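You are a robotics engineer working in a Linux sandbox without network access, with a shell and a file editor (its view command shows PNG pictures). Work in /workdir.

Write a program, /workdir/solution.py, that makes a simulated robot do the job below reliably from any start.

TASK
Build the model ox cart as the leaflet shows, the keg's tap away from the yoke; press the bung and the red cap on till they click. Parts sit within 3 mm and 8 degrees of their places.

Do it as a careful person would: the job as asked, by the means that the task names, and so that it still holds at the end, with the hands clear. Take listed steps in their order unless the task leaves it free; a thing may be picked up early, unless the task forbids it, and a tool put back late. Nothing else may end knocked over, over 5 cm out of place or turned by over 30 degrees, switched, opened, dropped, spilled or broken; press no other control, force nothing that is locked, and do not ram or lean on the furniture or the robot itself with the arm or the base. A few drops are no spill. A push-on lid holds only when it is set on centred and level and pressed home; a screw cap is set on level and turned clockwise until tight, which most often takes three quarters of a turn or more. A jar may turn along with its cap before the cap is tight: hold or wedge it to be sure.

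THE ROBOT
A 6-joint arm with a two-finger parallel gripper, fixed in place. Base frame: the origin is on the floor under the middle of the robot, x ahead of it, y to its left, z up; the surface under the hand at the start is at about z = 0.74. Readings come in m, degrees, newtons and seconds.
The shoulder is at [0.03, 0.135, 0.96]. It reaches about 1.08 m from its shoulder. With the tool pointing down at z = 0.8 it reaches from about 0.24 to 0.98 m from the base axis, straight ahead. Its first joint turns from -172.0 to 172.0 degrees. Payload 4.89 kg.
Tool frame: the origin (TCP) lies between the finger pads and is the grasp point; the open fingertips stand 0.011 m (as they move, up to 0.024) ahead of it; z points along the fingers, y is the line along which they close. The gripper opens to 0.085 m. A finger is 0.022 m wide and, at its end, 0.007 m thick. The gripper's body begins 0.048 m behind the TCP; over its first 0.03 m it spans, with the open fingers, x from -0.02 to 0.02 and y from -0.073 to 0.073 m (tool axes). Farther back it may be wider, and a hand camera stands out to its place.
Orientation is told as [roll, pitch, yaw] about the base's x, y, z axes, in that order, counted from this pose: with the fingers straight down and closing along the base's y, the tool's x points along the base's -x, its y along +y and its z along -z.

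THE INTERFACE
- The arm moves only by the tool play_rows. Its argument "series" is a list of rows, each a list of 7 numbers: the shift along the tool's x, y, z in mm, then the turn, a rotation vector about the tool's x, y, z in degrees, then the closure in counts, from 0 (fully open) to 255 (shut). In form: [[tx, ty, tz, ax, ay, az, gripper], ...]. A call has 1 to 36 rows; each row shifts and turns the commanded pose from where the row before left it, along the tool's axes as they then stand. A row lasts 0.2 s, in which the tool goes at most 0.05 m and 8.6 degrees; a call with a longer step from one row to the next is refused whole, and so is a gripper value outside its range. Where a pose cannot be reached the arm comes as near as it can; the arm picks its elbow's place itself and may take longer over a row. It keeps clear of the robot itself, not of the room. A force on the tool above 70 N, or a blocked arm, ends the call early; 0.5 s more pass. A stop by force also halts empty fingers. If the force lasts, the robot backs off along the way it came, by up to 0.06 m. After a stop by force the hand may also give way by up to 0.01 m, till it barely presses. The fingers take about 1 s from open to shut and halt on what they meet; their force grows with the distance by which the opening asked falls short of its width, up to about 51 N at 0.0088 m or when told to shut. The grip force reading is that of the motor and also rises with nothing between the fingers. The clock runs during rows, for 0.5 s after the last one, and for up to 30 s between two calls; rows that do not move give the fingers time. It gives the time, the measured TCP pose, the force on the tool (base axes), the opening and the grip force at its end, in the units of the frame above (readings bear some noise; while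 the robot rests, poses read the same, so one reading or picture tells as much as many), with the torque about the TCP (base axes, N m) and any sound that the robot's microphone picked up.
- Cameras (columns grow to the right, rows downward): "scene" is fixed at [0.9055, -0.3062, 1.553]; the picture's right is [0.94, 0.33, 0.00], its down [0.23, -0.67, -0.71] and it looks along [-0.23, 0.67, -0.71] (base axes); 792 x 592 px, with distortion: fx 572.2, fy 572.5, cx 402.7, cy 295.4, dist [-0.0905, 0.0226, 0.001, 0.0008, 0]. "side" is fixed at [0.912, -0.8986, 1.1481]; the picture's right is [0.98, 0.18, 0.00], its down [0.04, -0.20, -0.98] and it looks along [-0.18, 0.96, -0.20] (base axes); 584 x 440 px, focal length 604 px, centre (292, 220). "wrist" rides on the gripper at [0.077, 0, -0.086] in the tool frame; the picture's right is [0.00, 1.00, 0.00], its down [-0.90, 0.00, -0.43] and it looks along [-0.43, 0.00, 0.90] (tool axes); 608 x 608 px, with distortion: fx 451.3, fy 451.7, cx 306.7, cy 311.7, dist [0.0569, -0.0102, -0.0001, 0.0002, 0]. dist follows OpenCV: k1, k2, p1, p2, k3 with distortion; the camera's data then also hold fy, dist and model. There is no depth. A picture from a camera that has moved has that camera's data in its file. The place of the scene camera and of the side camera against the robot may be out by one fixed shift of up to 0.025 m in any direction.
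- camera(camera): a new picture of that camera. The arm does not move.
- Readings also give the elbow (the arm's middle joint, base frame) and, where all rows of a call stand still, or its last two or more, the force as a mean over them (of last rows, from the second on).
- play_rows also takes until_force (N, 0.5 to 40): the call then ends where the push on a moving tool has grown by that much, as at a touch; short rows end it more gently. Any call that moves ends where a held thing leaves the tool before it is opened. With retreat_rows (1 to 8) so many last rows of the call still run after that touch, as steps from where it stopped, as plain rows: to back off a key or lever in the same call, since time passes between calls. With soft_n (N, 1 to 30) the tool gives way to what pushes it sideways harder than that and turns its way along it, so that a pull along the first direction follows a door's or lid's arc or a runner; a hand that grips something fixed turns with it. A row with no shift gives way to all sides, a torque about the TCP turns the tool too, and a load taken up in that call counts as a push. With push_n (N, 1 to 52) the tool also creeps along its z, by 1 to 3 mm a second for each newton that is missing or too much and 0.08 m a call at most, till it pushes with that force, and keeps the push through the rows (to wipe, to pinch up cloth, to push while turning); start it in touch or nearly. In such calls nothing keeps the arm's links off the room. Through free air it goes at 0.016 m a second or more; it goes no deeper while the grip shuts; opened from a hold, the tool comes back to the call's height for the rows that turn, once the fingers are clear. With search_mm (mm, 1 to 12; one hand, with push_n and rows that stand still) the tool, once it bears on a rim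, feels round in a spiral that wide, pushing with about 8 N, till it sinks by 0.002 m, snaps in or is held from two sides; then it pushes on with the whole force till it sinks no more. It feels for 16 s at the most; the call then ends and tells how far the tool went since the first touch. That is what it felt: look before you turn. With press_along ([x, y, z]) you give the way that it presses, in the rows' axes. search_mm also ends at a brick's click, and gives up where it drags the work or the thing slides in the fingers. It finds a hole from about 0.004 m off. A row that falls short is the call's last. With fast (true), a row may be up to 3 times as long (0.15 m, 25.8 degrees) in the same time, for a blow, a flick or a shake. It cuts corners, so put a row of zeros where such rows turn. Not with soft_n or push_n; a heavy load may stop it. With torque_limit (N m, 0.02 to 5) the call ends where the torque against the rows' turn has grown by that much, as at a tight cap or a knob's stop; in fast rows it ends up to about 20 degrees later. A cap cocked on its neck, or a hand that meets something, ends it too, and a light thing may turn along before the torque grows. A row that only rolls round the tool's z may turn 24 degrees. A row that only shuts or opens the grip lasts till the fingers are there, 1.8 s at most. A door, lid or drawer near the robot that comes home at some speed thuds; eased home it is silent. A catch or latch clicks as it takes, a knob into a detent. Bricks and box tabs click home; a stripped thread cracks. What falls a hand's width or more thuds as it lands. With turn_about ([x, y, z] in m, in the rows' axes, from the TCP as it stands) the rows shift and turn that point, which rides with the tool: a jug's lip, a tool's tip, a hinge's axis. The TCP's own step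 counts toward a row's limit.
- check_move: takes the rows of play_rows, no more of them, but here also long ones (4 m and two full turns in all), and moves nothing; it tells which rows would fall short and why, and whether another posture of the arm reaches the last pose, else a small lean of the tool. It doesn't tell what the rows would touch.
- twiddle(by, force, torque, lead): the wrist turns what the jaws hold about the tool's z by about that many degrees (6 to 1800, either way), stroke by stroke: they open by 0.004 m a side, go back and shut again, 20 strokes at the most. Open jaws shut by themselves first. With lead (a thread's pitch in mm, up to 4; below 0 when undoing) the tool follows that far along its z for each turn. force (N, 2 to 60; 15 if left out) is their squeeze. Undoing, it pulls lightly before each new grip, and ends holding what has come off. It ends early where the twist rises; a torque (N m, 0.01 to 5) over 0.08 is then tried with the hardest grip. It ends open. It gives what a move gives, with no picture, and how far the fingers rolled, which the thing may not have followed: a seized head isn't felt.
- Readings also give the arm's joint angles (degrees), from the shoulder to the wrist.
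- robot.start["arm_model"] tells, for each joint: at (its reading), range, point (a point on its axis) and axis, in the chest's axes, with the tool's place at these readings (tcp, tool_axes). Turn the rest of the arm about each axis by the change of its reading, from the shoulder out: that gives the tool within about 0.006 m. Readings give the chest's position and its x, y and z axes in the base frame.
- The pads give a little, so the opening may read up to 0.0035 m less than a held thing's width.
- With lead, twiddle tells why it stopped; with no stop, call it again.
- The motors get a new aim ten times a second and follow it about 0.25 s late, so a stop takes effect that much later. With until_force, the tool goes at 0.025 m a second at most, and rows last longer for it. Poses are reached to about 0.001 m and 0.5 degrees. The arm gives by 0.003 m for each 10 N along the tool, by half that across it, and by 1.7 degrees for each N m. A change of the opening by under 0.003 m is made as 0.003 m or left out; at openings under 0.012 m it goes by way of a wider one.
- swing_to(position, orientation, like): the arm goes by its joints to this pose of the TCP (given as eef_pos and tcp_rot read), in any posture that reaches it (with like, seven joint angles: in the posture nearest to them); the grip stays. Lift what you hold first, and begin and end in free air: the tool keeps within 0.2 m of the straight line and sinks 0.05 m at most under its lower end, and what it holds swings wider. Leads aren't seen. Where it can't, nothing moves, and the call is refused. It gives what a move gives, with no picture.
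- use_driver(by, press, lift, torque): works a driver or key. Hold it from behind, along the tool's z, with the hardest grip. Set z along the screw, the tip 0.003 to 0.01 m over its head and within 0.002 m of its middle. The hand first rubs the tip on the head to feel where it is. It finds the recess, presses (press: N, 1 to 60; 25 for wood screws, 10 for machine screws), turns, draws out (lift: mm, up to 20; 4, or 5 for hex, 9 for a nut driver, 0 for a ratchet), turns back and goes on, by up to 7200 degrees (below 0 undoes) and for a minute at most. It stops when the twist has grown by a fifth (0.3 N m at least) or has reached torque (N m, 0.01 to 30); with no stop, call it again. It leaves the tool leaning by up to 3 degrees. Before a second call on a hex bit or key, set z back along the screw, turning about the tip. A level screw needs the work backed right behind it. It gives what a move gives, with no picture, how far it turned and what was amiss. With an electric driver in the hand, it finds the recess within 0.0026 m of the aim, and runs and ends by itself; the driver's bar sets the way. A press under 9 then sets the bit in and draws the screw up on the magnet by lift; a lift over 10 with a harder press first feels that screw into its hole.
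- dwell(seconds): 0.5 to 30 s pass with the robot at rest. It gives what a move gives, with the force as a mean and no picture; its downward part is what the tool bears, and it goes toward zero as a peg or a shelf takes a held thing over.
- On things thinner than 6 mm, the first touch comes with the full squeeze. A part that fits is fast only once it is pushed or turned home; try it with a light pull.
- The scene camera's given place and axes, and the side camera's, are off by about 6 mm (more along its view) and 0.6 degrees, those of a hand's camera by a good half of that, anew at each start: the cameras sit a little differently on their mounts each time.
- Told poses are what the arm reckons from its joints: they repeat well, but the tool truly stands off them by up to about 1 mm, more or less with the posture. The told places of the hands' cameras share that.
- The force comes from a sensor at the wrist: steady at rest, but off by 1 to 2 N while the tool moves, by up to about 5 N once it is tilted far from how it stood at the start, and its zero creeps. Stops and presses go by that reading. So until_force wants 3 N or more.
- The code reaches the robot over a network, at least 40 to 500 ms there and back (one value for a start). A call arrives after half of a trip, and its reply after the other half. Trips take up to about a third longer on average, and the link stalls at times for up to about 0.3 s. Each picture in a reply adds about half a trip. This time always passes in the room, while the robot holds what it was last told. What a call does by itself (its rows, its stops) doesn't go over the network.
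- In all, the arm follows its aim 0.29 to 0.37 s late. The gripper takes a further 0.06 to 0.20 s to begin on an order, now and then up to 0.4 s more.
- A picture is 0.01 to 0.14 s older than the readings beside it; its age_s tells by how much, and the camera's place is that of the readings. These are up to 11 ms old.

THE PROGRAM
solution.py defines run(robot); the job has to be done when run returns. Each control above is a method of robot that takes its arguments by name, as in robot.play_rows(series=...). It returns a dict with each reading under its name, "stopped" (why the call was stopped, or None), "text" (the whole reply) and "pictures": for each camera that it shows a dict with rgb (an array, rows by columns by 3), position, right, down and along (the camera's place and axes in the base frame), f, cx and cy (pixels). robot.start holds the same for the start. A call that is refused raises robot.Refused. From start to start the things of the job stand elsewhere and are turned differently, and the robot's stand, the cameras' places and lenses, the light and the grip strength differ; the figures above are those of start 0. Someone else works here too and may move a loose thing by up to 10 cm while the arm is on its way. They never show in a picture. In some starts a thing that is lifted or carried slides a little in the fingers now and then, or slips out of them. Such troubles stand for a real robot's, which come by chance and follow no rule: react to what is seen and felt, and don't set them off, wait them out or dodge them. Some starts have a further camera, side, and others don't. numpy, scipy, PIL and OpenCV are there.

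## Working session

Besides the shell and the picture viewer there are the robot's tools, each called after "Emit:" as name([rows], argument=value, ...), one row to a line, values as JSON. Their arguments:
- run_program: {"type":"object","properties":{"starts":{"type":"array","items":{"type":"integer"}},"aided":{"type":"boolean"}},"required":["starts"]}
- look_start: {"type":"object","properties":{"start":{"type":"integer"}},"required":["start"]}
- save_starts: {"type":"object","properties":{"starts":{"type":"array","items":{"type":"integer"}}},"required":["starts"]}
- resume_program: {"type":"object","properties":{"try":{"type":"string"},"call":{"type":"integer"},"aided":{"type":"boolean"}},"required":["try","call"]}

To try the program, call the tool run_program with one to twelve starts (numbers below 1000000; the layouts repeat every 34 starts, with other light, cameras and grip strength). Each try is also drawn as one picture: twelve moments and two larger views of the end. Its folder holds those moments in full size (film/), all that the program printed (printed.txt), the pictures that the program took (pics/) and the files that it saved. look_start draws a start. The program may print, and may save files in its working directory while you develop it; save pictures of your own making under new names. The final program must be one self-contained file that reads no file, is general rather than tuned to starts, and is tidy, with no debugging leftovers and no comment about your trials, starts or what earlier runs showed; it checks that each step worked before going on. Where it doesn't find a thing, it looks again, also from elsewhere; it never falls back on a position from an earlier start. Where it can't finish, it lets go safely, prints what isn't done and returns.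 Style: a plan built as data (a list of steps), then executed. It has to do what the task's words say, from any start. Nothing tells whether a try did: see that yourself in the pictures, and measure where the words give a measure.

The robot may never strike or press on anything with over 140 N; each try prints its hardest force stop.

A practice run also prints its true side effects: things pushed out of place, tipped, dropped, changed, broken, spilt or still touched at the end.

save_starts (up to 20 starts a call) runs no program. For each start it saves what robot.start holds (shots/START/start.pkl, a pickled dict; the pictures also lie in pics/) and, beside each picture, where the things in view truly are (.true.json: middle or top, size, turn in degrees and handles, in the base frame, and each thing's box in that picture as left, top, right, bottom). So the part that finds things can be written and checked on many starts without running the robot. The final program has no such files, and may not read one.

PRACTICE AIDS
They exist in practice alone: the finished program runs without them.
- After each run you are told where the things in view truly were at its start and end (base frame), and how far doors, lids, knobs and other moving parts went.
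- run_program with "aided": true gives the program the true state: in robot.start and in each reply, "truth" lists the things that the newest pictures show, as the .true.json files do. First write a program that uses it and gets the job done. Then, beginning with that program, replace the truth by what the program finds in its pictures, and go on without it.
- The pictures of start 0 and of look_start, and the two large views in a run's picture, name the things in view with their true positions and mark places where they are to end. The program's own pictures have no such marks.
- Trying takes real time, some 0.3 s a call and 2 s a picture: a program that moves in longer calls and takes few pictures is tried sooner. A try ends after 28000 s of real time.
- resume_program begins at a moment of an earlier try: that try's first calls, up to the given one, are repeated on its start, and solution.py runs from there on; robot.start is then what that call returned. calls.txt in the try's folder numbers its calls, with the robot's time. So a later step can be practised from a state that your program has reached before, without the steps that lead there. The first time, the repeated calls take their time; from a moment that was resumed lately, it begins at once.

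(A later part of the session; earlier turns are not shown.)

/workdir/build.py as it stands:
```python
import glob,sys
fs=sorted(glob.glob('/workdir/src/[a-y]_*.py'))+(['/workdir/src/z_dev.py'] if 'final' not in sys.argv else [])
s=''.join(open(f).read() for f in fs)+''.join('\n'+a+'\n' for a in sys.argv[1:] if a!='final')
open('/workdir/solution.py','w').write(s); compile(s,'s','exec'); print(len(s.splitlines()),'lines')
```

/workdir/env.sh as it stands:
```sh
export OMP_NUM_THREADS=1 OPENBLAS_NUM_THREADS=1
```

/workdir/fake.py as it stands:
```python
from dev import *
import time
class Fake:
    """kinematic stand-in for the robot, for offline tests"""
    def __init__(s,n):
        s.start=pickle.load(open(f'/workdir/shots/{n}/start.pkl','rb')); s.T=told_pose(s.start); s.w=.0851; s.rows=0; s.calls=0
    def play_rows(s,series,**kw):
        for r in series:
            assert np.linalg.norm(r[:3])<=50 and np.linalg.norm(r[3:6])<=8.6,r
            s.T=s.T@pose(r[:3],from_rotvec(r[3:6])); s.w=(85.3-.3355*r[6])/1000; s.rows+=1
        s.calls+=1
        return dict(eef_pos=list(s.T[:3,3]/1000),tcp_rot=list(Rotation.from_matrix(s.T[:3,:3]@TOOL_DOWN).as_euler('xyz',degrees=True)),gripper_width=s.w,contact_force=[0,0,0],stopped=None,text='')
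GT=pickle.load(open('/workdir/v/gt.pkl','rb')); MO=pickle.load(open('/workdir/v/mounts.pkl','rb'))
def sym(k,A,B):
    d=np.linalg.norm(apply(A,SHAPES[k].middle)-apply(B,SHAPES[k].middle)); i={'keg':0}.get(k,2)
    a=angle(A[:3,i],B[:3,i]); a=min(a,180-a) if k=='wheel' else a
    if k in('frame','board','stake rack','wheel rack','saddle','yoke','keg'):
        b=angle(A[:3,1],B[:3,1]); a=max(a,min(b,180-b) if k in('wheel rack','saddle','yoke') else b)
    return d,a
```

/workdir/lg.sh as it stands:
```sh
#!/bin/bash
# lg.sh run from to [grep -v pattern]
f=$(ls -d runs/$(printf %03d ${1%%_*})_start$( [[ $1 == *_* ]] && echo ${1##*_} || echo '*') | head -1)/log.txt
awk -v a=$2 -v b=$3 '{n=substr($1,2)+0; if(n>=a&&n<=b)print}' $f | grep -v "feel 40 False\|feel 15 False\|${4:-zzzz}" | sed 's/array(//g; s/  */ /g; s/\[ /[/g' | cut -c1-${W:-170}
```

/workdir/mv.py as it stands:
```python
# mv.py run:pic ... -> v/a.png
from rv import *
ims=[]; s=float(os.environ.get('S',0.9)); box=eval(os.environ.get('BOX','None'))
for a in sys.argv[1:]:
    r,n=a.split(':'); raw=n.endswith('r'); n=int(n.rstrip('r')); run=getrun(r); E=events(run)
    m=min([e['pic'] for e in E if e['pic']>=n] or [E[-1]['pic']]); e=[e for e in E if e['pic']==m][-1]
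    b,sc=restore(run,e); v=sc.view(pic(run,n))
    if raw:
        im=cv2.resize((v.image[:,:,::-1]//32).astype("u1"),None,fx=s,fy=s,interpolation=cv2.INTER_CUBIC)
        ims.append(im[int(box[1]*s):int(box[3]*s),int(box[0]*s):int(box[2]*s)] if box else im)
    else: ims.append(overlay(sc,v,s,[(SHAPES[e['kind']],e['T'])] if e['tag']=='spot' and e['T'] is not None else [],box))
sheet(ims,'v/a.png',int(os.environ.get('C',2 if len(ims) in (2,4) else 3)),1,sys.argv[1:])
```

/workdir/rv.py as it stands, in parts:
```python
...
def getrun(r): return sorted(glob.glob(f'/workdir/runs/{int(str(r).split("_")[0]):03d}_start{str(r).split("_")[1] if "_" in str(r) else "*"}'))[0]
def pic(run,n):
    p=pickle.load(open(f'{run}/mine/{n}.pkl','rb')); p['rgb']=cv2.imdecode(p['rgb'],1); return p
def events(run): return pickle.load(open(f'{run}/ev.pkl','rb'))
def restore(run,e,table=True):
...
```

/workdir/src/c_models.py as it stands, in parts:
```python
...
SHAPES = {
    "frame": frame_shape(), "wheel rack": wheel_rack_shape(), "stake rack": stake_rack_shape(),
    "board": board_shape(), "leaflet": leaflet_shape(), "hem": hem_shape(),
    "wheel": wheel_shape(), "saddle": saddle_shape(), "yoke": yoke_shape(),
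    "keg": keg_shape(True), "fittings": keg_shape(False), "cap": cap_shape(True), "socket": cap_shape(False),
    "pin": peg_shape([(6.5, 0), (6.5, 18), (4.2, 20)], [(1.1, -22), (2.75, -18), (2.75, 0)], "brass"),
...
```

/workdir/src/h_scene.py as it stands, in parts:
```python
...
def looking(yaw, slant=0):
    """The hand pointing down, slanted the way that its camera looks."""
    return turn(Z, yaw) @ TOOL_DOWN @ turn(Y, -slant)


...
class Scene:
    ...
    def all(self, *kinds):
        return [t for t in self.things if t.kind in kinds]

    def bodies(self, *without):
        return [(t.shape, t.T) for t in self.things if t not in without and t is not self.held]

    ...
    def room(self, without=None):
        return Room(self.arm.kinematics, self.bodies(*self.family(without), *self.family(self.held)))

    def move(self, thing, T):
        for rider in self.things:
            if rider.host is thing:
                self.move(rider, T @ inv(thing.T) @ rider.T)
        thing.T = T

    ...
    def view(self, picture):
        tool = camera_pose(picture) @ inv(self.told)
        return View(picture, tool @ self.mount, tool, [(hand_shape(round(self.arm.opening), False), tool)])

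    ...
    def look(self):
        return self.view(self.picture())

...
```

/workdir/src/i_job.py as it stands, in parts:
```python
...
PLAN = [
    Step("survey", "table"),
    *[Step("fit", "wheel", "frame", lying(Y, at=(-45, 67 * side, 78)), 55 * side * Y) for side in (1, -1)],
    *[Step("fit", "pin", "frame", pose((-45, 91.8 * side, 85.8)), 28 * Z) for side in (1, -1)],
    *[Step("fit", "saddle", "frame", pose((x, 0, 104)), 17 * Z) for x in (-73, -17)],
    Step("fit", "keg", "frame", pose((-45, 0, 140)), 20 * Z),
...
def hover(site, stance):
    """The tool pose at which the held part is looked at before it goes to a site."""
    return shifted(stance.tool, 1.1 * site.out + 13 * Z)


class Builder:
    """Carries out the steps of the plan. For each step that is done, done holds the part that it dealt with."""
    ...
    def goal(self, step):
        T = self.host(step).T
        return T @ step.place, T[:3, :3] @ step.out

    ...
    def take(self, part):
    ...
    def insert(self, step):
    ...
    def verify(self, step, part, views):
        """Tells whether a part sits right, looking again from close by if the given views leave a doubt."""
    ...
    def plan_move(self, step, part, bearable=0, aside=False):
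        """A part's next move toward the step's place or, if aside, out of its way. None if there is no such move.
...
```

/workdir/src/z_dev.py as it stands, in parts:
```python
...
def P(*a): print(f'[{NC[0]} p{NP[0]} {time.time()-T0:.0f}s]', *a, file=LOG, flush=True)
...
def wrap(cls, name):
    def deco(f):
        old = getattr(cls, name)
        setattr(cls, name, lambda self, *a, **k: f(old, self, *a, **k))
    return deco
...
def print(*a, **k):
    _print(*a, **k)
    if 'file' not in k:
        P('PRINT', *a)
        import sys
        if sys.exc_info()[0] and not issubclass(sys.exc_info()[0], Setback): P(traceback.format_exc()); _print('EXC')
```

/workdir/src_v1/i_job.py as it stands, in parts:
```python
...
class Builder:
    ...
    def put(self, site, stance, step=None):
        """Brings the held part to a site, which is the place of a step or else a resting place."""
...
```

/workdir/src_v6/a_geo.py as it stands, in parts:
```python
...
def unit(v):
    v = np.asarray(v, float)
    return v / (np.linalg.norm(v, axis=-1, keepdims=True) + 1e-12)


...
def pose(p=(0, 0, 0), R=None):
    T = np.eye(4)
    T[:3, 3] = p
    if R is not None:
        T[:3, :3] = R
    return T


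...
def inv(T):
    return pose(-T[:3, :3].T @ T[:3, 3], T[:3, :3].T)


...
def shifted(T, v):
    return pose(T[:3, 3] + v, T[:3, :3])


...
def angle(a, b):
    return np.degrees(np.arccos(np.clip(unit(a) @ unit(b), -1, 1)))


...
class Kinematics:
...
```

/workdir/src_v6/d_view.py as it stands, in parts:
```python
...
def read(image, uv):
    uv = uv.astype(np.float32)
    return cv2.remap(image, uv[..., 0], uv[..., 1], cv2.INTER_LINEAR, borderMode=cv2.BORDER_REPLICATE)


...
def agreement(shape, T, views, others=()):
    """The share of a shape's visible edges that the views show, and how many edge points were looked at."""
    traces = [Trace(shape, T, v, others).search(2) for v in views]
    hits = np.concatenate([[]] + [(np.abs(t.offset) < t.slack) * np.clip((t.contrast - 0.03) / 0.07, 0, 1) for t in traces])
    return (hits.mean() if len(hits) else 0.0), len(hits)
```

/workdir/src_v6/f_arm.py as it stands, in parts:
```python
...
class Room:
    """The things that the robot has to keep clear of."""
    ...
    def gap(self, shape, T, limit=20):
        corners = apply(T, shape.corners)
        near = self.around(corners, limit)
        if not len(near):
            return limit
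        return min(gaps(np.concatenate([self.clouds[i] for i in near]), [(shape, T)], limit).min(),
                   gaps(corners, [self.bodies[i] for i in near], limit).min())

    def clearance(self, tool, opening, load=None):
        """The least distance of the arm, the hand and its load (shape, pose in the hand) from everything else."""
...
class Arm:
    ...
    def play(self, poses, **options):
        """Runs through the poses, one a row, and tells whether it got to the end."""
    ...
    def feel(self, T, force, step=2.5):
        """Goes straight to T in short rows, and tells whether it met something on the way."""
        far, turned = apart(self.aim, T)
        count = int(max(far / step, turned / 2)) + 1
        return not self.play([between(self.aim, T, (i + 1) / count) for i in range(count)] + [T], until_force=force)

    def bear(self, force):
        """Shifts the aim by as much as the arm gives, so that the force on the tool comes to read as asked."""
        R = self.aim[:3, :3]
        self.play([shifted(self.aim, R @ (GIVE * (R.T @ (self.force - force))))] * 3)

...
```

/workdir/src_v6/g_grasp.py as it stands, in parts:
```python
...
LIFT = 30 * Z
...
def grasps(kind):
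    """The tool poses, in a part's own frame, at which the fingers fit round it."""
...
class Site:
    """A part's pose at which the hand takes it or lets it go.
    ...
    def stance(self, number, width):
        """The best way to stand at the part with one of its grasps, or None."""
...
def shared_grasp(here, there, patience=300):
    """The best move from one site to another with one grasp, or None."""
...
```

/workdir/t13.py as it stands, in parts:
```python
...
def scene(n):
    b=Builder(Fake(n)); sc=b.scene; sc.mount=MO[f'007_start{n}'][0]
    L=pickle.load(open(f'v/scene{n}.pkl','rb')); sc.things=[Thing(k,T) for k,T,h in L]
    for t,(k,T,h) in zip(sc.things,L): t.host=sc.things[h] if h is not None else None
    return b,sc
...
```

```bash
cd /workdir; . ./env.sh; cat > x1.py <<'E'
PLAN[:] = [s for s in PLAN if s.kind in ('table', 'saddle', 'keg')] + [s for s in PLAN if s.kind == 'bung'][:1]
V = [0]
def slide_in(self, step, tool, force):
    arm, way, free = self.arm, unit(self.goal(step)[1]), self.arm.force
    arm.feel(shifted(tool, -2 * way), force, 2)
    if step.kind == 'bung' and step.host == 'keg':
        touch = arm.at; f0 = arm.force - free
        if V[0] in (0, 1):
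            arm.bear(free + 10 * way)
            if V[0] == 0: arm.bear(free + 17 * way)
        short = (arm.at - tool)[:3, 3] @ way
        if V[0] == 0: arm.play([arm.at] * 2)
        if V[0] == 1: arm.play([shifted(arm.at, 1.2 * way)] * 3)
        if V[0] == 2: arm.play([arm.at] * 3)
        P('EXP rel', V[0], 'touch', round((touch - tool)[:3, 3] @ way, 1), f0, 'deep', round(short, 1), 'now', round((arm.at - tool)[:3, 3] @ way, 1), arm.force - free)
        return min(short, 5) if short < 9.5 else short
    return (arm.at - tool)[:3, 3] @ way
Builder.slide_in = slide_in
def tell(s):
    tr = s.arm.robot.truth; k = [t for t in tr if t['name'] == 'little keg']; b = [t for t in tr if t['name'] == 'bung']
    P('EXP   truth', V[0], 'tilt', round(angle(s.move.put.tool[:3, 2], -Z)), [(np.round(1000 * np.array(t['centre']), 1).tolist(), t.get('tilt', 0)) for t in b], [t.get('tilt', 0) for t in k])
@wrap(Builder, 'fit')
def _(old, s, number, step):
    part = old(s, number, step)
    if step.kind != 'bung': return part
    tell(s); mv = s.move
    for i in range(1, 13):
        if s.arm.clicked: break
        V[0] = i % 3
        s.move = mv._replace(take=mv.put, origin=mv.site); part.host = None
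        s.take(part); s.insert(step); v = s.scene.look(); tell(s)
        if not s.verify(step, part, [v]): old(s, number, step)
    return part
E
python build.py "$(cat x1.py)"
```

```text
2361 lines
```

Emit:
run_program(starts=[27,3,64,28], aided=true)

```text
start 27: the program ran to its end; ended at 5984 s after 1642 calls; force stops 0; side effects: ox bung on the floor; picture: runs/025_start27/film.png
truly, at the start (base frame, m): cart frame middle [0.528, 0.417, 0.803], turned 17.0 degrees; cart wheel middle [0.258, 0.528, 0.805], turned -52.0 degrees; linchpin middle [0.152, 0.598, 0.746], turned 130.0 degrees; cart wheel middle [0.318, 0.575, 0.805], turned -52.0 degrees; linchpin middle [0.346, 0.696, 0.746], turned 18.0 degrees; stake middle [0.378, 0.871, 0.799], turned -57.0 degrees; stake middle [0.405, 0.829, 0.799], turned -57.0 degrees; stake middle [0.432, 0.787, 0.799], turned -57.0 degrees; stake middle [0.336, 0.844, 0.799], turned -57.0 degrees; stake middle [0.363, 0.802, 0.799], turned -57.0 degrees; stake middle [0.39, 0.76, 0.799], turned -57.0 degrees; keg saddle middle [0.604, 0.127, 0.756], turned -2.0 degrees; keg saddle middle [0.848, 0.048, 0.756], turned 156.0 degrees; little keg middle [0.798, 0.305, 0.787], turned -45.0 degrees; yoke middle [0.866, 0.166, 0.788], turned -45.0 degrees; bung middle [0.917, 0.277, 0.749], turned 80.0 degrees
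truly, at the end (base frame, m): cart frame middle [0.528, 0.417, 0.803], turned 17.0 degrees; cart wheel middle [0.258, 0.528, 0.805], turned -52.0 degrees; linchpin middle [0.152, 0.598, 0.746], turned 130.0 degrees; cart wheel middle [0.318, 0.575, 0.805], turned -52.0 degrees; linchpin middle [0.346, 0.696, 0.746], turned 18.0 degrees; stake middle [0.378, 0.871, 0.799], turned -57.0 degrees; stake middle [0.405, 0.829, 0.799], turned -57.0 degrees; stake middle [0.432, 0.787, 0.799], turned -57.0 degrees; stake middle [0.336, 0.844, 0.799], turned -57.0 degrees; stake middle [0.363, 0.802, 0.799], turned -57.0 degrees; stake middle [0.39, 0.76, 0.799], turned -57.0 degrees; keg saddle middle [0.512, 0.412, 0.849], turned 17.0 degrees; keg saddle middle [0.459, 0.395, 0.849], turned -163.0 degrees; little keg middle [0.474, 0.399, 0.88], turned 17.0 degrees; yoke middle [0.866, 0.166, 0.788], turned -45.0 degrees; bung middle [0.496, -0.577, 0.009], turned 139.0 degrees
fit bung: a bung is not to be seen
fit bung: a bung is not to be seen
fit bung: a bung is not to be seen
fit bung: a bung is not to be seen
fit bung: a bung is not to be seen
fit bung: a bung is not to be seen
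fit bung: a bung is not to be seen
fit bung: a bung is not to be seen
fit bung: a bung is not to be seen
fit bung: a bung is not to be seen
Not done: fit bung

start 3: the program ran to its end; ended at 5591 s after 1534 calls; force stops 0; side effects: none; picture: runs/025_start3/film.png
truly, at the start (base frame, m): cart frame middle [0.485, 0.555, 0.803], turned -134.0 degrees; cart wheel middle [0.221, 0.608, 0.805], turned -38.0 degrees; linchpin middle [0.109, 0.723, 0.746], turned -27.0 degrees; cart wheel middle [0.268, 0.668, 0.805], turned -38.0 degrees; linchpin middle [0.35, 0.937, 0.746], turned 83.0 degrees; stake middle [0.294, 0.878, 0.799], turned -44.0 degrees; stake middle [0.33, 0.844, 0.799], turned -44.0 degrees; stake middle [0.366, 0.809, 0.799], turned -44.0 degrees; stake middle [0.26, 0.842, 0.799], turned -44.0 degrees; stake middle [0.296, 0.808, 0.799], turned -44.0 degrees; stake middle [0.332, 0.773, 0.799], turned -44.0 degrees; keg saddle middle [0.553, 0.262, 0.756], turned 173.0 degrees; keg saddle middle [0.819, 0.148, 0.756], turned -67.0 degrees; little keg middle [0.705, 0.206, 0.768], turned 158.0 degrees; yoke middle [0.831, 0.272, 0.788], turned -45.0 degrees; bung middle [0.793, 0.479, 0.749], turned -18.0 degrees
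truly, at the end (base frame, m): cart frame middle [0.485, 0.555, 0.803], turned -134.0 degrees; cart wheel middle [0.221, 0.608, 0.805], turned -38.0 degrees; linchpin middle [0.109, 0.723, 0.746], turned -27.0 degrees; cart wheel middle [0.268, 0.668, 0.805], turned -38.0 degrees; linchpin middle [0.35, 0.937, 0.746], turned 83.0 degrees; stake middle [0.294, 0.878, 0.799], turned -44.0 degrees; stake middle [0.33, 0.844, 0.799], turned -44.0 degrees; stake middle [0.366, 0.809, 0.799], turned -44.0 degrees; stake middle [0.26, 0.842, 0.799], turned -44.0 degrees; stake middle [0.296, 0.808, 0.799], turned -44.0 degrees; stake middle [0.332, 0.773, 0.799], turned -44.0 degrees; keg saddle middle [0.535, 0.608, 0.849], turned -134.0 degrees; keg saddle middle [0.496, 0.568, 0.849], turned -134.0 degrees; little keg middle [0.525, 0.599, 0.88], turned -134.0 degrees; yoke middle [0.831, 0.272, 0.788], turned -45.0 degrees; bung middle [0.507, 0.579, 0.918], turned -47.0 degrees
fit bung: the bung is not where it was
fit bung: the hand can't get at the bung
fit bung: a bung is not to be seen
fit bung: a bung is not to be seen
fit bung: a bung is not to be seen
fit bung: a bung is not to be seen
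fit bung: a bung is not to be seen
fit bung: a bung is not to be seen
fit bung: a bung is not to be seen
fit bung: the hand can't get at the bung
Not done: fit bung

start 64: the program ran to its end; ended at 5717 s after 1590 calls; force stops 0; side effects: ox bung on the floor; picture: runs/025_start64/film.png
truly, at the start (base frame, m): cart frame middle [0.504, 0.402, 0.803], turned 152.0 degrees; cart wheel middle [0.22, 0.543, 0.805], turned -59.0 degrees; linchpin middle [0.615, 0.589, 0.746], turned -45.0 degrees; cart wheel middle [0.285, 0.582, 0.805], turned -59.0 degrees; linchpin middle [0.658, 0.63, 0.746], turned -165.0 degrees; stake middle [0.325, 0.785, 0.799], turned -49.0 degrees; stake middle [0.358, 0.748, 0.799], turned -49.0 degrees; stake middle [0.392, 0.71, 0.799], turned -49.0 degrees; stake middle [0.288, 0.752, 0.799], turned -49.0 degrees; stake middle [0.321, 0.715, 0.799], turned -49.0 degrees; stake middle [0.354, 0.677, 0.799], turned -49.0 degrees; keg saddle middle [0.898, 0.106, 0.756], turned 9.0 degrees; keg saddle middle [0.883, 0.275, 0.756], turned -141.0 degrees; little keg middle [0.762, 0.27, 0.787], turned -45.0 degrees; yoke middle [0.831, 0.131, 0.788], turned -45.0 degrees; bung middle [0.92, 0.196, 0.749], turned -48.0 degrees
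truly, at the end (base frame, m): cart frame middle [0.504, 0.402, 0.803], turned 152.0 degrees; cart wheel middle [0.22, 0.543, 0.805], turned -59.0 degrees; linchpin middle [0.615, 0.589, 0.746], turned -45.0 degrees; cart wheel middle [0.285, 0.582, 0.805], turned -59.0 degrees; linchpin middle [0.658, 0.63, 0.746], turned -165.0 degrees; stake middle [0.325, 0.785, 0.799], turned -49.0 degrees; stake middle [0.358, 0.748, 0.799], turned -49.0 degrees; stake middle [0.392, 0.71, 0.799], turned -49.0 degrees; stake middle [0.288, 0.752, 0.799], turned -49.0 degrees; stake middle [0.321, 0.715, 0.799], turned -49.0 degrees; stake middle [0.354, 0.677, 0.799], turned -49.0 degrees; keg saddle middle [0.519, 0.394, 0.849], turned 152.0 degrees; keg saddle middle [0.569, 0.368, 0.849], turned -28.0 degrees; little keg middle [0.556, 0.376, 0.88], turned 152.0 degrees; yoke middle [0.831, 0.131, 0.788], turned -45.0 degrees; bung middle [0.669, 0.523, 0.009], turned -131.0 degrees
fit bung: a bung is not to be seen
fit bung: a bung is not to be seen
fit bung: a bung is not to be seen
fit bung: a bung is not to be seen
fit bung: a bung is not to be seen
fit bung: a bung is not to be seen
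fit bung: a bung is not to be seen
fit bung: a bung is not to be seen
fit bung: a bung is not to be seen
fit bung: a bung is not to be seen
Not done: fit bung

start 28: the program ran to its end; ended at 1699 s after 755 calls; force stops 0; side effects: none; picture: runs/025_start28/film.png
truly, at the start (base frame, m): cart frame middle [0.488, 0.372, 0.803], turned -48.0 degrees; cart wheel middle [0.192, 0.508, 0.805], turned -74.0 degrees; linchpin middle [0.256, 0.379, 0.746], turned -160.0 degrees; cart wheel middle [0.265, 0.529, 0.805], turned -74.0 degrees; linchpin middle [0.392, 0.212, 0.746], turned 106.0 degrees; stake middle [0.413, 0.781, 0.799], turned -52.0 degrees; stake middle [0.443, 0.741, 0.799], turned -52.0 degrees; stake middle [0.474, 0.702, 0.799], turned -52.0 degrees; stake middle [0.373, 0.75, 0.799], turned -52.0 degrees; stake middle [0.404, 0.711, 0.799], turned -52.0 degrees; stake middle [0.434, 0.671, 0.799], turned -52.0 degrees; keg saddle middle [0.819, 0.001, 0.756], turned 179.0 degrees; keg saddle middle [0.62, 0.117, 0.756], turned 59.0 degrees; little keg middle [0.656, 0.187, 0.786], turned -55.0 degrees; yoke middle [0.795, 0.095, 0.788], turned -45.0 degrees; bung middle [0.82, 0.232, 0.749], turned 174.0 degrees
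truly, at the end (base frame, m): cart frame middle [0.488, 0.372, 0.803], turned -48.0 degrees; cart wheel middle [0.192, 0.508, 0.805], turned -74.0 degrees; linchpin middle [0.256, 0.379, 0.746], turned -160.0 degrees; cart wheel middle [0.265, 0.529, 0.805], turned -74.0 degrees; linchpin middle [0.392, 0.212, 0.746], turned 106.0 degrees; stake middle [0.413, 0.781, 0.799], turned -52.0 degrees; stake middle [0.443, 0.741, 0.799], turned -52.0 degrees; stake middle [0.474, 0.702, 0.799], turned -52.0 degrees; stake middle [0.373, 0.75, 0.799], turned -52.0 degrees; stake middle [0.404, 0.711, 0.799], turned -52.0 degrees; stake middle [0.434, 0.671, 0.799], turned -52.0 degrees; keg saddle middle [0.439, 0.427, 0.849], turned 132.0 degrees; keg saddle middle [0.477, 0.384, 0.849], turned 132.0 degrees; little keg middle [0.452, 0.413, 0.88], turned -47.0 degrees; yoke middle [0.795, 0.095, 0.788], turned -45.0 degrees; bung middle [0.459, 0.404, 0.916], turned 58.0 degrees
fit bung: the keg is not where it was
fit bung: the keg is not where it was
fit bung: the keg is not where it was
fit bung: the keg is not where it was
fit bung: the keg is not where it was
fit bung: the keg is not where it was
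fit bung: the keg is not where it was
fit bung: the keg is not where it was
fit bung: the keg is not where it was
fit bung: the keg is not where it was
Not done: fit bung
```

```bash
cd /workdir; . ./env.sh; for s in 27 3 64 28; do echo == $s; grep "EXP\|PRINT\|TEXT" runs/025_start$s/log.txt | grep -v "not to be seen" | sed 's/array(//g; s/  */ /g; s/\[ /[/g; s/ [0-9]*s\]/]/' | cut -c1-130 | head -34; done
```

```text
== 27
[144 p41] EXP rel 0 touch 7.1 [0. 0.6 2.2] deep 6.2 now 6.5 [0.2 0.2 4.3]
[147 p42] EXP truth 0 tilt 30 [([485.0, 404.0, 922.0], 0)] [0]
[160 p44] EXP rel 1 touch 7.1 [-0.2 0.4 2. ] deep 6.7 now 7.9 [0.4 0.5 1. ]
[163 p45] EXP truth 1 tilt 30 [([486.0, 404.0, 922.0], 2)] [0]
[175 p47] EXP rel 2 touch 7.4 [0.5 -0.2 2.6] deep 7.4 now 7.4 [0.4 -0.1 3. ]
[176 p47] TEXT None ['heard: thud'] [-0.6, 3.9, 1.5]
[177 p47] TEXT None ['heard: thud, thud, thud'] [-0.8, 2.7, 0.5]
[178 p48] EXP truth 2 tilt 30 [([496.0, -577.0, 9.0], 90)] [0]
[1642 p739] PRINT Not done: fit bung
== 3
[149 p41] EXP rel 0 touch 7.4 [-0.4 1. 2.4] deep 6.4 now 6.7 [-0.6 0.1 3.3]
[152 p42] EXP truth 0 tilt 30 [([516.0, 588.0, 922.0], 1)] [0]
[165 p44] EXP rel 1 touch 7.4 [-0.3 0.3 1.9] deep 7.0 now 7.9 [0.2 0.5 1.1]
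[168 p45] EXP truth 1 tilt 30 [([516.0, 589.0, 922.0], 2)] [0]
[180 p47] EXP rel 2 touch 7.3 [-0.2 -0.6 1.3] deep 7.3 now 7.3 [1.2 0. 2.2]
[183 p48] EXP truth 2 tilt 30 [([516.0, 588.0, 922.0], 2)] [0]
[197 p50] EXP rel 0 touch 7.0 [-0.1 -0.3 1.8] deep 6.1 now 6.5 [0.1 -0.6 3.7]
[200 p51] EXP truth 0 tilt 30 [([738.0, 615.0, 749.0], 90)] [0]
[254 p66] EXP rel 0 touch 7.6 [-0.4 -0.9 2.2] deep 6.5 now 6.9 [-0.2 -0.6 3.2]
[270 p69] EXP rel 1 touch 7.5 [0.1 1.4 2.2] deep 7.2 now 8.0 [0.4 1.2 1.2]
[273 p70] EXP truth 1 tilt 30 [([516.0, 589.0, 922.0], 2)] [0]
[285 p72] EXP rel 2 touch 7.1 [0.1 0.1 1.7] deep 7.1 now 7.2 [0.3 -0.2 2.1]
[288 p73] EXP truth 2 tilt 30 [([517.0, 589.0, 922.0], 3)] [0]
[302 p75] EXP rel 0 touch 7.5 [-0.4 -0.2 2. ] deep 6.5 now 6.9 [-0.3 -0.2 4. ]
[305 p76] EXP truth 0 tilt 30 [([516.0, 589.0, 922.0], 4)] [0]
[318 p78] EXP rel 1 touch 7.6 [-0.3 -0.2 2.1] deep 7.3 now 8.2 [0.4 0.5 1.2]
[321 p79] EXP truth 1 tilt 30 [([516.0, 589.0, 922.0], 2)] [0]
[333 p81] EXP rel 2 touch 7.8 [-0.2 0. 2.4] deep 7.8 now 7.9 [0.5 0.6 3. ]
[336 p82] EXP truth 2 tilt 30 [([516.0, 589.0, 922.0], 4)] [0]
[350 p84] EXP rel 0 touch 7.5 [-0.1 0.1 2. ] deep 6.5 now 6.9 [1.1 0. 3.1]
[353 p85] EXP truth 0 tilt 30 [([412.0, 384.0, 752.0], 0)] [0]
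[389 p96] EXP rel 0 touch 7.3 [-0.8 -0.7 2.4] deep 6.0 now 6.4 [0.1 -0.6 3.8]
[394 p98] PRINT fit bung: the bung is not where it was
[415 p102] EXP rel 1 touch 7.1 [0.4 0.6 2.9] deep 6.8 now 7.5 [0.9 0.8 2.3]
[418 p103] EXP truth 1 tilt 0 [([517.0, 589.0, 922.0], 1)] [0]
[431 p105] EXP rel 1 touch 6.0 [-0.3 -0.7 2.6] deep 5.5 now 6.3 [0.3 -0.7 1.8]
[434 p106] EXP truth 1 tilt 0 [([517.0, 589.0, 922.0], 4)] [0]
[446 p108] EXP rel 2 touch 4.4 [-0.2 0.5 1.5] deep 4.4 now 4.4 [0. 0.5 1.4]
[449 p109] EXP truth 2 tilt 0 [([507.0, 579.0, 918.0], 90)] [0]
[468 p118] PRINT fit bung: the hand can't get at the bung
[1532 p626] PRINT fit bung: the hand can't get at the bung
[1534 p626] PRINT Not done: fit bung
== 64
[150 p41] EXP rel 0 touch 7.3 [0.4 0.5 2. ] deep 6.3 now 6.7 [-0.1 -0.2 3.1]
[205 p54] EXP rel 0 touch 7.4 [-0.4 0.1 1.9] deep 6.1 now 6.5 [0.9 0.1 3.4]
[208 p55] EXP truth 0 tilt 30 [([545.0, 381.0, 922.0], 1)] [0]
[221 p57] EXP rel 1 touch 7.1 [-0.2 0.2 2. ] deep 6.6 now 7.6 [-0.3 -0.1 1.2]
[224 p58] EXP truth 1 tilt 30 [([544.0, 381.0, 922.0], 3)] [0]
[236 p60] EXP rel 2 touch 6.8 [-0.3 -0.4 2.1] deep 6.8 now 6.8 [0.2 -0.3 2.5]
[239 p61] EXP truth 2 tilt 30 [([545.0, 381.0, 922.0], 2)] [0]
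[253 p63] EXP rel 0 touch 6.8 [-0.4 -0.7 1.7] deep 5.8 now 6.3 [1.2 -0.2 3.2]
[254 p63] TEXT None ['heard: thud, thud'] [-1.4, -1.3, 0.9]
[255 p63] TEXT None ['heard: thud, thud'] [-1.0, -1.2, 0.4]
[256 p64] EXP truth 0 tilt 30 [([669.0, 523.0, 9.0], 90)] [0]
[1590 p701] PRINT Not done: fit bung
== 28
[146 p41] EXP rel 0 touch 7.8 [-0.6 -0.2 2.1] deep 6.6 now 6.9 [-0.7 -0.3 3.3]
[147 p41] TEXT None ['heard: thud'] [-0.8, -0.2, 1.2]
[185 p53] EXP rel 0 touch 6.8 [-0.7 0.5 3. ] deep 5.8 now 6.0 [0. -0.2 4.4]
[188 p54] EXP truth 0 tilt 60 [([458.0, 406.0, 922.0], 0)] [0]
[201 p56] EXP rel 1 touch 5.8 [-0.6 0.4 2.9] deep 5.3 now 6.1 [-0.6 0.5 1.9]
[204 p57] EXP truth 1 tilt 60 [([458.0, 407.0, 922.0], 2)] [0]
[216 p59] EXP rel 2 touch 5.0 [-0.5 0.6 2.7] deep 5.0 now 5.1 [-0.8 0.9 2.6]
[219 p60] EXP truth 2 tilt 60 [([458.0, 407.0, 922.0], 1)] [0]
[233 p62] EXP rel 0 touch 6.1 [0.1 -0.1 2.4] deep 5.3 now 5.5 [0. -0.4 4.3]
[236 p63] EXP truth 0 tilt 60 [([458.0, 407.0, 922.0], 2)] [0]
[249 p65] EXP rel 1 touch 5.7 [-0.3 0.5 2.2] deep 5.4 now 6.6 [-0.4 0.3 0.6]
[252 p66] EXP truth 1 tilt 60 [([458.0, 407.0, 922.0], 2)] [0]
[264 p68] EXP rel 2 touch 3.7 [-0.4 -0.3 2.8] deep 3.7 now 3.7 [0. -0.1 2.9]
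[267 p69] EXP truth 2 tilt 60 [([458.0, 407.0, 922.0], 2)] [0]
[281 p71] EXP rel 0 touch 7.2 [-0.6 -0.1 3.5] deep 6.3 now 6.9 [-0.6 -0.2 2.9]
[282 p71] TEXT None ['heard: thud'] [-0.7, 1.5, 0.6]
[284 p72] EXP truth 0 tilt 60 [([212.0, 424.0, 749.0], 90)] [0]
[341 p87] EXP rel 0 touch 7.7 [-0.5 0.1 2.5] deep 6.8 now 7.1 [-1.5 -1.3 3.7]
[402 p103] EXP rel 0 touch 7.8 [-0.2 0. 1.8] deep 6.9 now 7.3 [-0.3 0.4 3.4]
[414 p106] PRINT fit bung: the keg is not where it was
[442 p114] PRINT fit bung: the keg is not where it was
[496 p135] PRINT fit bung: the keg is not where it was
[523 p143] PRINT fit bung: the keg is not where it was
[551 p151] PRINT fit bung: the keg is not where it was
[606 p172] PRINT fit bung: the keg is not where it was
[634 p180] PRINT fit bung: the keg is not where it was
[665 p188] PRINT fit bung: the keg is not where it was
[719 p209] PRINT fit bung: the keg is not where it was
[748 p217] PRINT fit bung: the keg is not where it was
[755 p218] PRINT Not done: fit bung
```

```bash
cd /workdir; . ./env.sh; W=150 ./lg.sh 25_28 395 445 "feel\|held"; S=0.7 C=3 python mv.py 25_28:104 25_28:106 25_28:114 25_3:109 25_3:112r 25_3:117
```

```text
[396 p103 913s] sight 0.76 4 [0.03 0.09 0.09 -0.26 0.07 0.2 ]
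[396 p103 913s] refit keg True 0.9 [-0.39 0.18 -0.15 -0.03 0.21 0.08]
[400 p103 922s] bear [-0.97 -0.58 11.3 ] [0.2 -0.1 -0.4 0.19 0.31 -0. ] [-1. -0.4 9.3]
[401 p103 924s] bear [-0.94 -0.57 18.3 ] [0.5 0.4 -0.5 0.07 -0.21 0.05] [-3.5 -2.3 15.6]
[402 p103 926s] EXP rel 0 touch 7.8 [-0.2 0. 1.8] deep 6.9 now 7.3 [-0.3 0.4 3.4]
[405 p104 929s] refit keg True 0.86 [0.74 -0.42 0.13 0.29 -0.39 0.02]
[405 p104 930s] sits bung True 0.91 [0.85 -0.12 1.48] [1.47 5.24 0. ]
[405 p104 930s] take bung [457.84 406.31 914.33] cost 8.5 tilt 60 60 ((0, 0, 13.5), [0., 1., 0.]), 18) open 29 29
[408 p105 936s] refit bung True 0.68 [-0.94 -0.57 0.19 1.87 -1.29 1.61]
[414 p106 947s] sight 0.92 4 [0.54 0.22 0.14 -0.29 -1.01 -0.45]
[414 p106 947s] refit keg False 0.1 [0. 0. 0. 0. 0. 0.]
[414 p106 947s] PRINT fit bung: the keg is not where it was
[417 p107 951s] sight 0.92 4 [0.05 0.07 -0.18 -0.28 -1.13 -0.39]
[429 p110 978s] spot keg 3 0.89 [-0.58 -1.22 0.66 -4.07 4.5 -1.83]
[433 p112 986s] spot bung 2 0.93 [-1.22 0.62 0.33 0.71 -1.08 -14.71]
[433 p112 986s] take bung [459. 406.81 916.69] cost 0.3 tilt 2 6 ((0, 0, 8.5), [0., 1., 0.]), 18) open 29 29
[435 p113 990s] refit bung True 0.92 [0.31 0.44 -0.11 1.62 -2.42 0.98]
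[442 p114 1001s] sight 0.77 4 [0.13 -0.01 0.11 0.13 0.25 -0.05]
[442 p114 1002s] refit keg False 0.16 [0. 0. 0. 0. 0. 0.]
[442 p114 1002s] PRINT fit bung: the keg is not where it was
[445 p115 1005s] sight 0.8 4 [-0.01 -0.14 -0.12 0.22 0.24 -0.04]
```

View /workdir/v/a.png

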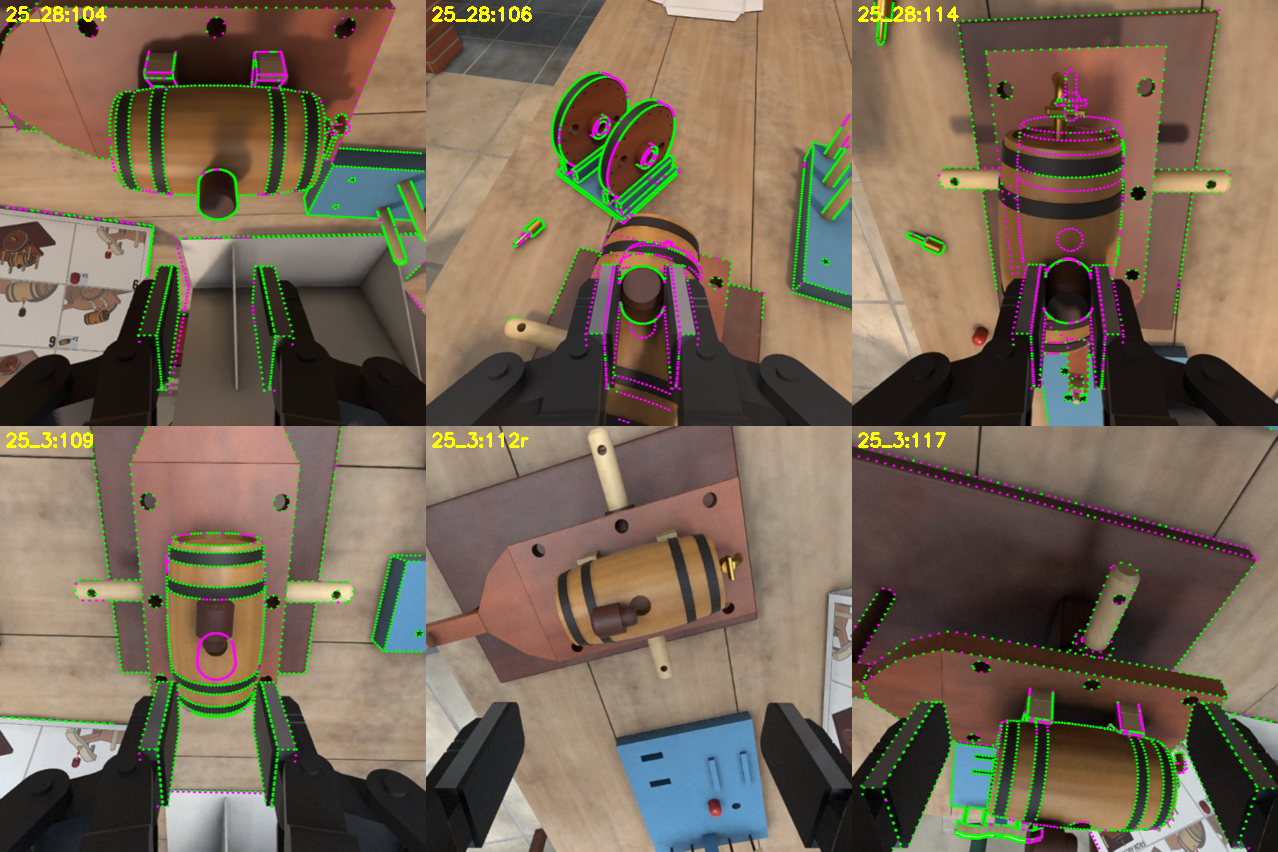

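```bash
cd /workdir; . ./env.sh; cat > t56.py <<'E'
from rv import *
import re
for run in sorted(glob.glob('/workdir/runs/02[1-4]_start*')):
    L=open(run+'/log.txt').read().split('\n'); E=events(run); out=[]
    for e,prev in zip(E[1:],E):
        if e['tag']=='refit' and prev['tag']=='sight' and e['held'] is not None and e['things'][e['held']][0]=='bung':
            b,sc=restore(run,e,False); keg=sc.all('keg')[0]; v=sc.view(pic(run,e['pic']))
            if np.linalg.norm((v.tool-keg.T)[:2,3])>40: continue
            others=sc.bodies(keg)+[(sc.held.shape,v.tool@sc.in_hand)]
            s,c=agreement(SHAPES['fittings'],keg.T,[v],others); out.append(f"{e['pic']}:{s:.2f}/{c:.0f}")
    print(run[14:],*out,end='; ')
E
python t56.py; echo; cat src/d_view.py | sed -n 95,179p
```

```text
021_start19; 021_start20; 021_start22; 021_start23; 021_start25; 021_start26 206:0.77/51; 022_start16 69:0.71/48; 022_start19 100:0.77/52; 022_start23 77:0.72/50; 022_start25 62:0.73/11; 022_start27 65:0.73/49 73:0.00/63 81:0.01/63 102:0.92/64; 022_start28 65:0.73/51; 022_start30 72:0.81/52; 022_start31 65:0.62/17; 023_start24 62:0.67/49; 023_start29 66:0.62/13; 023_start3 65:0.74/51; 023_start32; 023_start33 66:0.73/11; 023_start35 61:0.73/53; 023_start5 74:0.74/52; 023_start62 63:0.71/49; 023_start64 72:0.67/50; 023_start9 75:0.67/49; 024_start19 97:0.69/52; 024_start24 62:0.61/48; 024_start27 68:0.74/47 84:0.21/50 85:0.40/48 86:0.35/49 87:0.34/48 92:0.34/50; 024_start28 70:0.71/51 92:0.73/52; 024_start3 63:0.82/51; 024_start32 77:0.66/48; 024_start48 63:0.68/50; 024_start5 74:0.65/51; 024_start64 67:0.70/50 75:0.90/47; 024_start66; 
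            keep[keep] = ~shape.hides(local[keep], eye)
        self.view, self.edge, self.t, self.outline, self.local = view, edge[keep], t[keep], outline[keep], local[keep]
        points = apply(T, self.local)
        self.uv = view.project(points)
        along = unit(view.project(points + 0.1 * unit(b - a)[keep] @ T[:3, :3].T) - self.uv)
        self.normal = along[:, ::-1] * [1, -1]

    def support(self, poses):
        """For each of many nearby poses, how much of these edges the picture would show."""
        points = self.local[::3] @ poses[:, :3, :3].transpose(0, 2, 1) + poses[:, None, :3, 3]
        return (dot(read(self.view.slope(), self.view.project(points)), self.normal[::3]) ** 2).sum(1)

    def search(self, reach):
        """For each point, the offset (px) of the best picture edge within reach, and its contrast."""
        if not len(self.uv):
            self.offset = self.contrast = self.goal = np.zeros(0)
            return self
        s = np.arange(-reach - 1, reach + 1.01, 0.5)
        line = self.uv[:, None] + s[:, None] * self.normal[:, None]
        side = (self.normal[:, ::-1] * [1, -1])[:, None]
        profile = sum(read(self.view.image, line + k * side) for k in (-1, 0, 1)) / np.float32(3 * FINE)
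        slope = np.linalg.norm(profile[:, 2:] - profile[:, :-2], axis=2)
        mid = slope[:, 1:-1]
        peak = (mid >= slope[:, :-2]) & (mid > slope[:, 2:])
        contrast = mid / (20 + profile[:, 2:-2].mean(2))
        merit = peak * np.minimum(contrast, 0.3) * np.exp(-0.5 * (s[2:-2] / (0.6 * reach)) ** 2)
        i, rows = merit.argmax(1), np.arange(len(mid))
        before, here, after = slope[rows, i], slope[rows, i + 1], slope[rows, i + 2]
        self.offset = s[i + 2] + 0.25 * np.clip((after - before) / (2 * here - before - after + 1e-6), -1, 1)
        self.contrast = contrast[rows, i] * peak[rows, i]
        self.goal = ((self.uv + self.offset[:, None] * self.normal) * self.normal).sum(1)
        return self

    def errors(self, T, scale):
        """Misfits (px) at pose T, their weights, the points, and the misfits' gradients by the points."""
        points = apply(T, self.local)
        miss = self.goal - (self.view.project(points) * self.normal).sum(1)
        weight = np.clip((self.contrast - 0.03) / 0.1, 0, 1) * np.clip(1 - (miss / scale) ** 2, 0, 1) ** 2
        c = (points - self.view.T[:3, 3]) @ self.view.T[:3, :3]
        across = np.c_[self.normal, -(self.normal * c[:, :2]).sum(1) / c[:, 2]] * self.view.focal[0] / c[:, 2:]
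        return miss, weight, points, across @ self.view.T[:3, :3].T


def nudged(T, step):
    """T shifted (mm) and turned about its own origin (degrees) in the outer axes."""
    return pose(T[:3, 3] + step[:3], from_rotvec(step[3:]) @ T[:3, :3])


def gradient(points, across, about):
    return np.c_[across, np.radians(np.cross(points - about, across))]


def stiffness(spread, R=np.eye(3)):
    """The weights that hold a pose within a spread (mm, degrees) along and about the axes R."""
    B = np.kron(np.eye(2), R)
    return B / np.square(np.asarray(spread, float)) @ B.T


def offset(T, U, point):
    """The shift of one of T's points, and the turn, that take T to U."""
    return np.r_[apply(U, point) - apply(T, point), rotvec(U[:3, :3] @ T[:3, :3].T)]


def fit(shape, T, views, stiff, others=(), reaches=(6, 4, 3, 2), prior=None, pivot=None):
    """Refines a pose on the edges in the views, held to the prior as stiffly as given."""
    prior, pivot = T if prior is None else prior, shape.middle if pivot is None else pivot
    for reach in reaches:
        traces = [t.search(reach) for t in (Trace(shape, T, v, others) for v in views) if len(t.uv)]
        for scale in (1.5, 1.0, 0.7):
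            H, g = stiff.copy(), stiff @ offset(T, prior, pivot)
            for trace in traces:
                miss, weight, points, across = trace.errors(T, max(scale * reach, 1.3))
                J = gradient(points, across, apply(T, pivot))
                weight = weight / (0.5 * reach) ** 2
                H, g = H + J.T @ (J * weight[:, None]), g + J.T @ (weight * miss)
            step = np.linalg.solve(H, g)
            T = shifted(pivoted(T, from_rotvec(step[3:]), pivot), step[:3])
    return T


def agreement(shape, T, views, others=()):
    """The share of a shape's visible edges that the views show, and how many edge points were looked at."""
    traces = [Trace(shape, T, v, others).search(2) for v in views]
    hits = np.concatenate([[]] + [(np.abs(t.offset) < t.slack) * np.clip((t.contrast - 0.03) / 0.07, 0, 1) for t in traces])
    return (hits.mean() if len(hits) else 0.0), len(hits)
```

```bash
cd /workdir; for f in runs/01[4-9]_start*/log.txt runs/02[0-4]_start*/log.txt; do awk -v f=${f:5:12} '/take /{k=$5; t=$0} /left the tool/{match($0,/row [0-9]+/); print f, k, substr($0,RSTART,RLENGTH)}' $f; done | tr '\n' ';'
```

```text
016_start17/ yoke row 7;016_start17/ yoke row 19;016_start21/ bung row 19;017_start12/ bung row 20;017_start14/ cap row 24;017_start4/l pin row 19;017_start4/l pin row 5;021_start20/ pin row 8;021_start20/ yoke row 2;021_start20/ yoke row 2;021_start20/ yoke row 1;021_start20/ yoke row 3;021_start23/ wheel row 3;021_start23/ wheel row 4;021_start23/ wheel row 4;021_start23/ wheel row 4;021_start23/ wheel row 4;021_start23/ wheel row 7;021_start23/ wheel row 4;021_start23/ wheel row 2;021_start23/ wheel row 4;021_start23/ pin row 14;021_start23/ keg row 3;021_start26/ stake row 2;022_start27/ pin row 7;023_start24/ yoke row 8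;023_start24/ cap row 9;023_start24/ cap row 2;024_start19/ pin row 9;024_start24/ cap row 6;024_start27/ pin row 12;024_start32/ bung row 4;024_start66/ keg row 8;
```

```bash
cd /workdir; . ./env.sh; cat > t57.py <<'E'
from rv import *
run=getrun('24_32'); e=[e for e in events(run) if e['tag']=='plan' and e['pic']==101][0]; b,sc=restore(run,e)
sc.arm.kinematics=Kinematics(pickle.load(open('shots/32/start.pkl','rb'))) if os.path.exists('shots/32/start.pkl') else sc.arm.kinematics
F=sc.all('frame')[0].T; part=sc.all('yoke')[0]; step=[s for s in PLAN if s.kind=='yoke'][0]; T,out=b.goal(step); room=sc.room(part)
for t in sc.all('leaflet'): print('leaflet',(inv(F)@t.T).round(2), Room(None,[(t.shape,t.T)]).gap(part.shape,T,100))
print(T.round(2), np.linalg.norm(T[:2,3]))
here=Site(room,'yoke',part.T,LIFT); there=Site(room,'yoke',T,out,[],step)
G=grasps('yoke')[0]
for nm,s in (('here',here),('there',there)):
    ok=[(i,s.stance(i,G[i].pinch.width)) for i in np.flatnonzero(np.isfinite(s.least))]
    print(nm,len(ok),[(i,G[i].pinch.centre,round(st.cost,1),round(angle(st.tool[:3,2],-Z))) for i,st in ok if st][:12],sum(bool(st) for i,st in ok))
mv=shared_grasp(here,there); print(mv and mv.cost)
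if mv:
    load=(part.shape,inv(mv.grasp.T)); H=hover(mv.site,mv.put); print(room.clearance(H,20,load),room.clearance(H,20))
    for up in range(0,120,20): print(up,room.clearance(shifted(H,up*Z),20,load),room.clearance(shifted(H,up*Z),20))
b.shunned=[]; sc.arm.aim=pose((600,400,1080),looking(35)); print(b.plan_move(step,part,13) is not None,len(b.shunned))
E
python t57.py; S=0.8 C=2 python mv.py 24_32:100 24_32:106
```

```text
leaflet [[   0.18    0.98    0.    129.54]
 [  -0.98    0.18   -0.   -391.62]
 [  -0.     -0.      1.      1.71]
 [   0.      0.      0.      1.  ]] 84.50067138671875
leaflet [[ -0.04  -1.     0.   394.64]
 [  1.    -0.04  -0.   123.83]
 [  0.     0.     1.     1.56]
 [  0.     0.     0.     1.  ]] 72.16947937011719
[[  0.73  -0.68  -0.   721.59]
 [  0.68   0.73  -0.   638.04]
 [  0.    -0.     1.   842.27]
 [  0.     0.     0.     1.  ]] 963.2131639966804
here 160 [(np.int64(0), (0, 0, 7), np.float64(0.9), 0), (np.int64(1), (0, 0, 7), np.float64(0.9), 0), (np.int64(2), (0, 0, 7), np.float64(0.9), 0), (np.int64(3), (0, 0, 7), np.float64(0.9), 0), (np.int64(4), (0, 0, 7), np.float64(0.9), 0), (np.int64(5), (0, 0, 7), np.float64(0.9), 0), (np.int64(6), (0, 0, 7), np.float64(0.9), 0), (np.int64(7), (0, 0, 7), np.float64(0.9), 0), (np.int64(8), (0, 0, 7), np.float64(0.9), 0), (np.int64(9), (0, 0, 7), np.float64(0.9), 0), (np.int64(10), (0, 0, 7), np.float64(2.0), 15), (np.int64(11), (0, 0, 7), np.float64(2.0), 15)] 160
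there 0 [] 0
None
False 0
```

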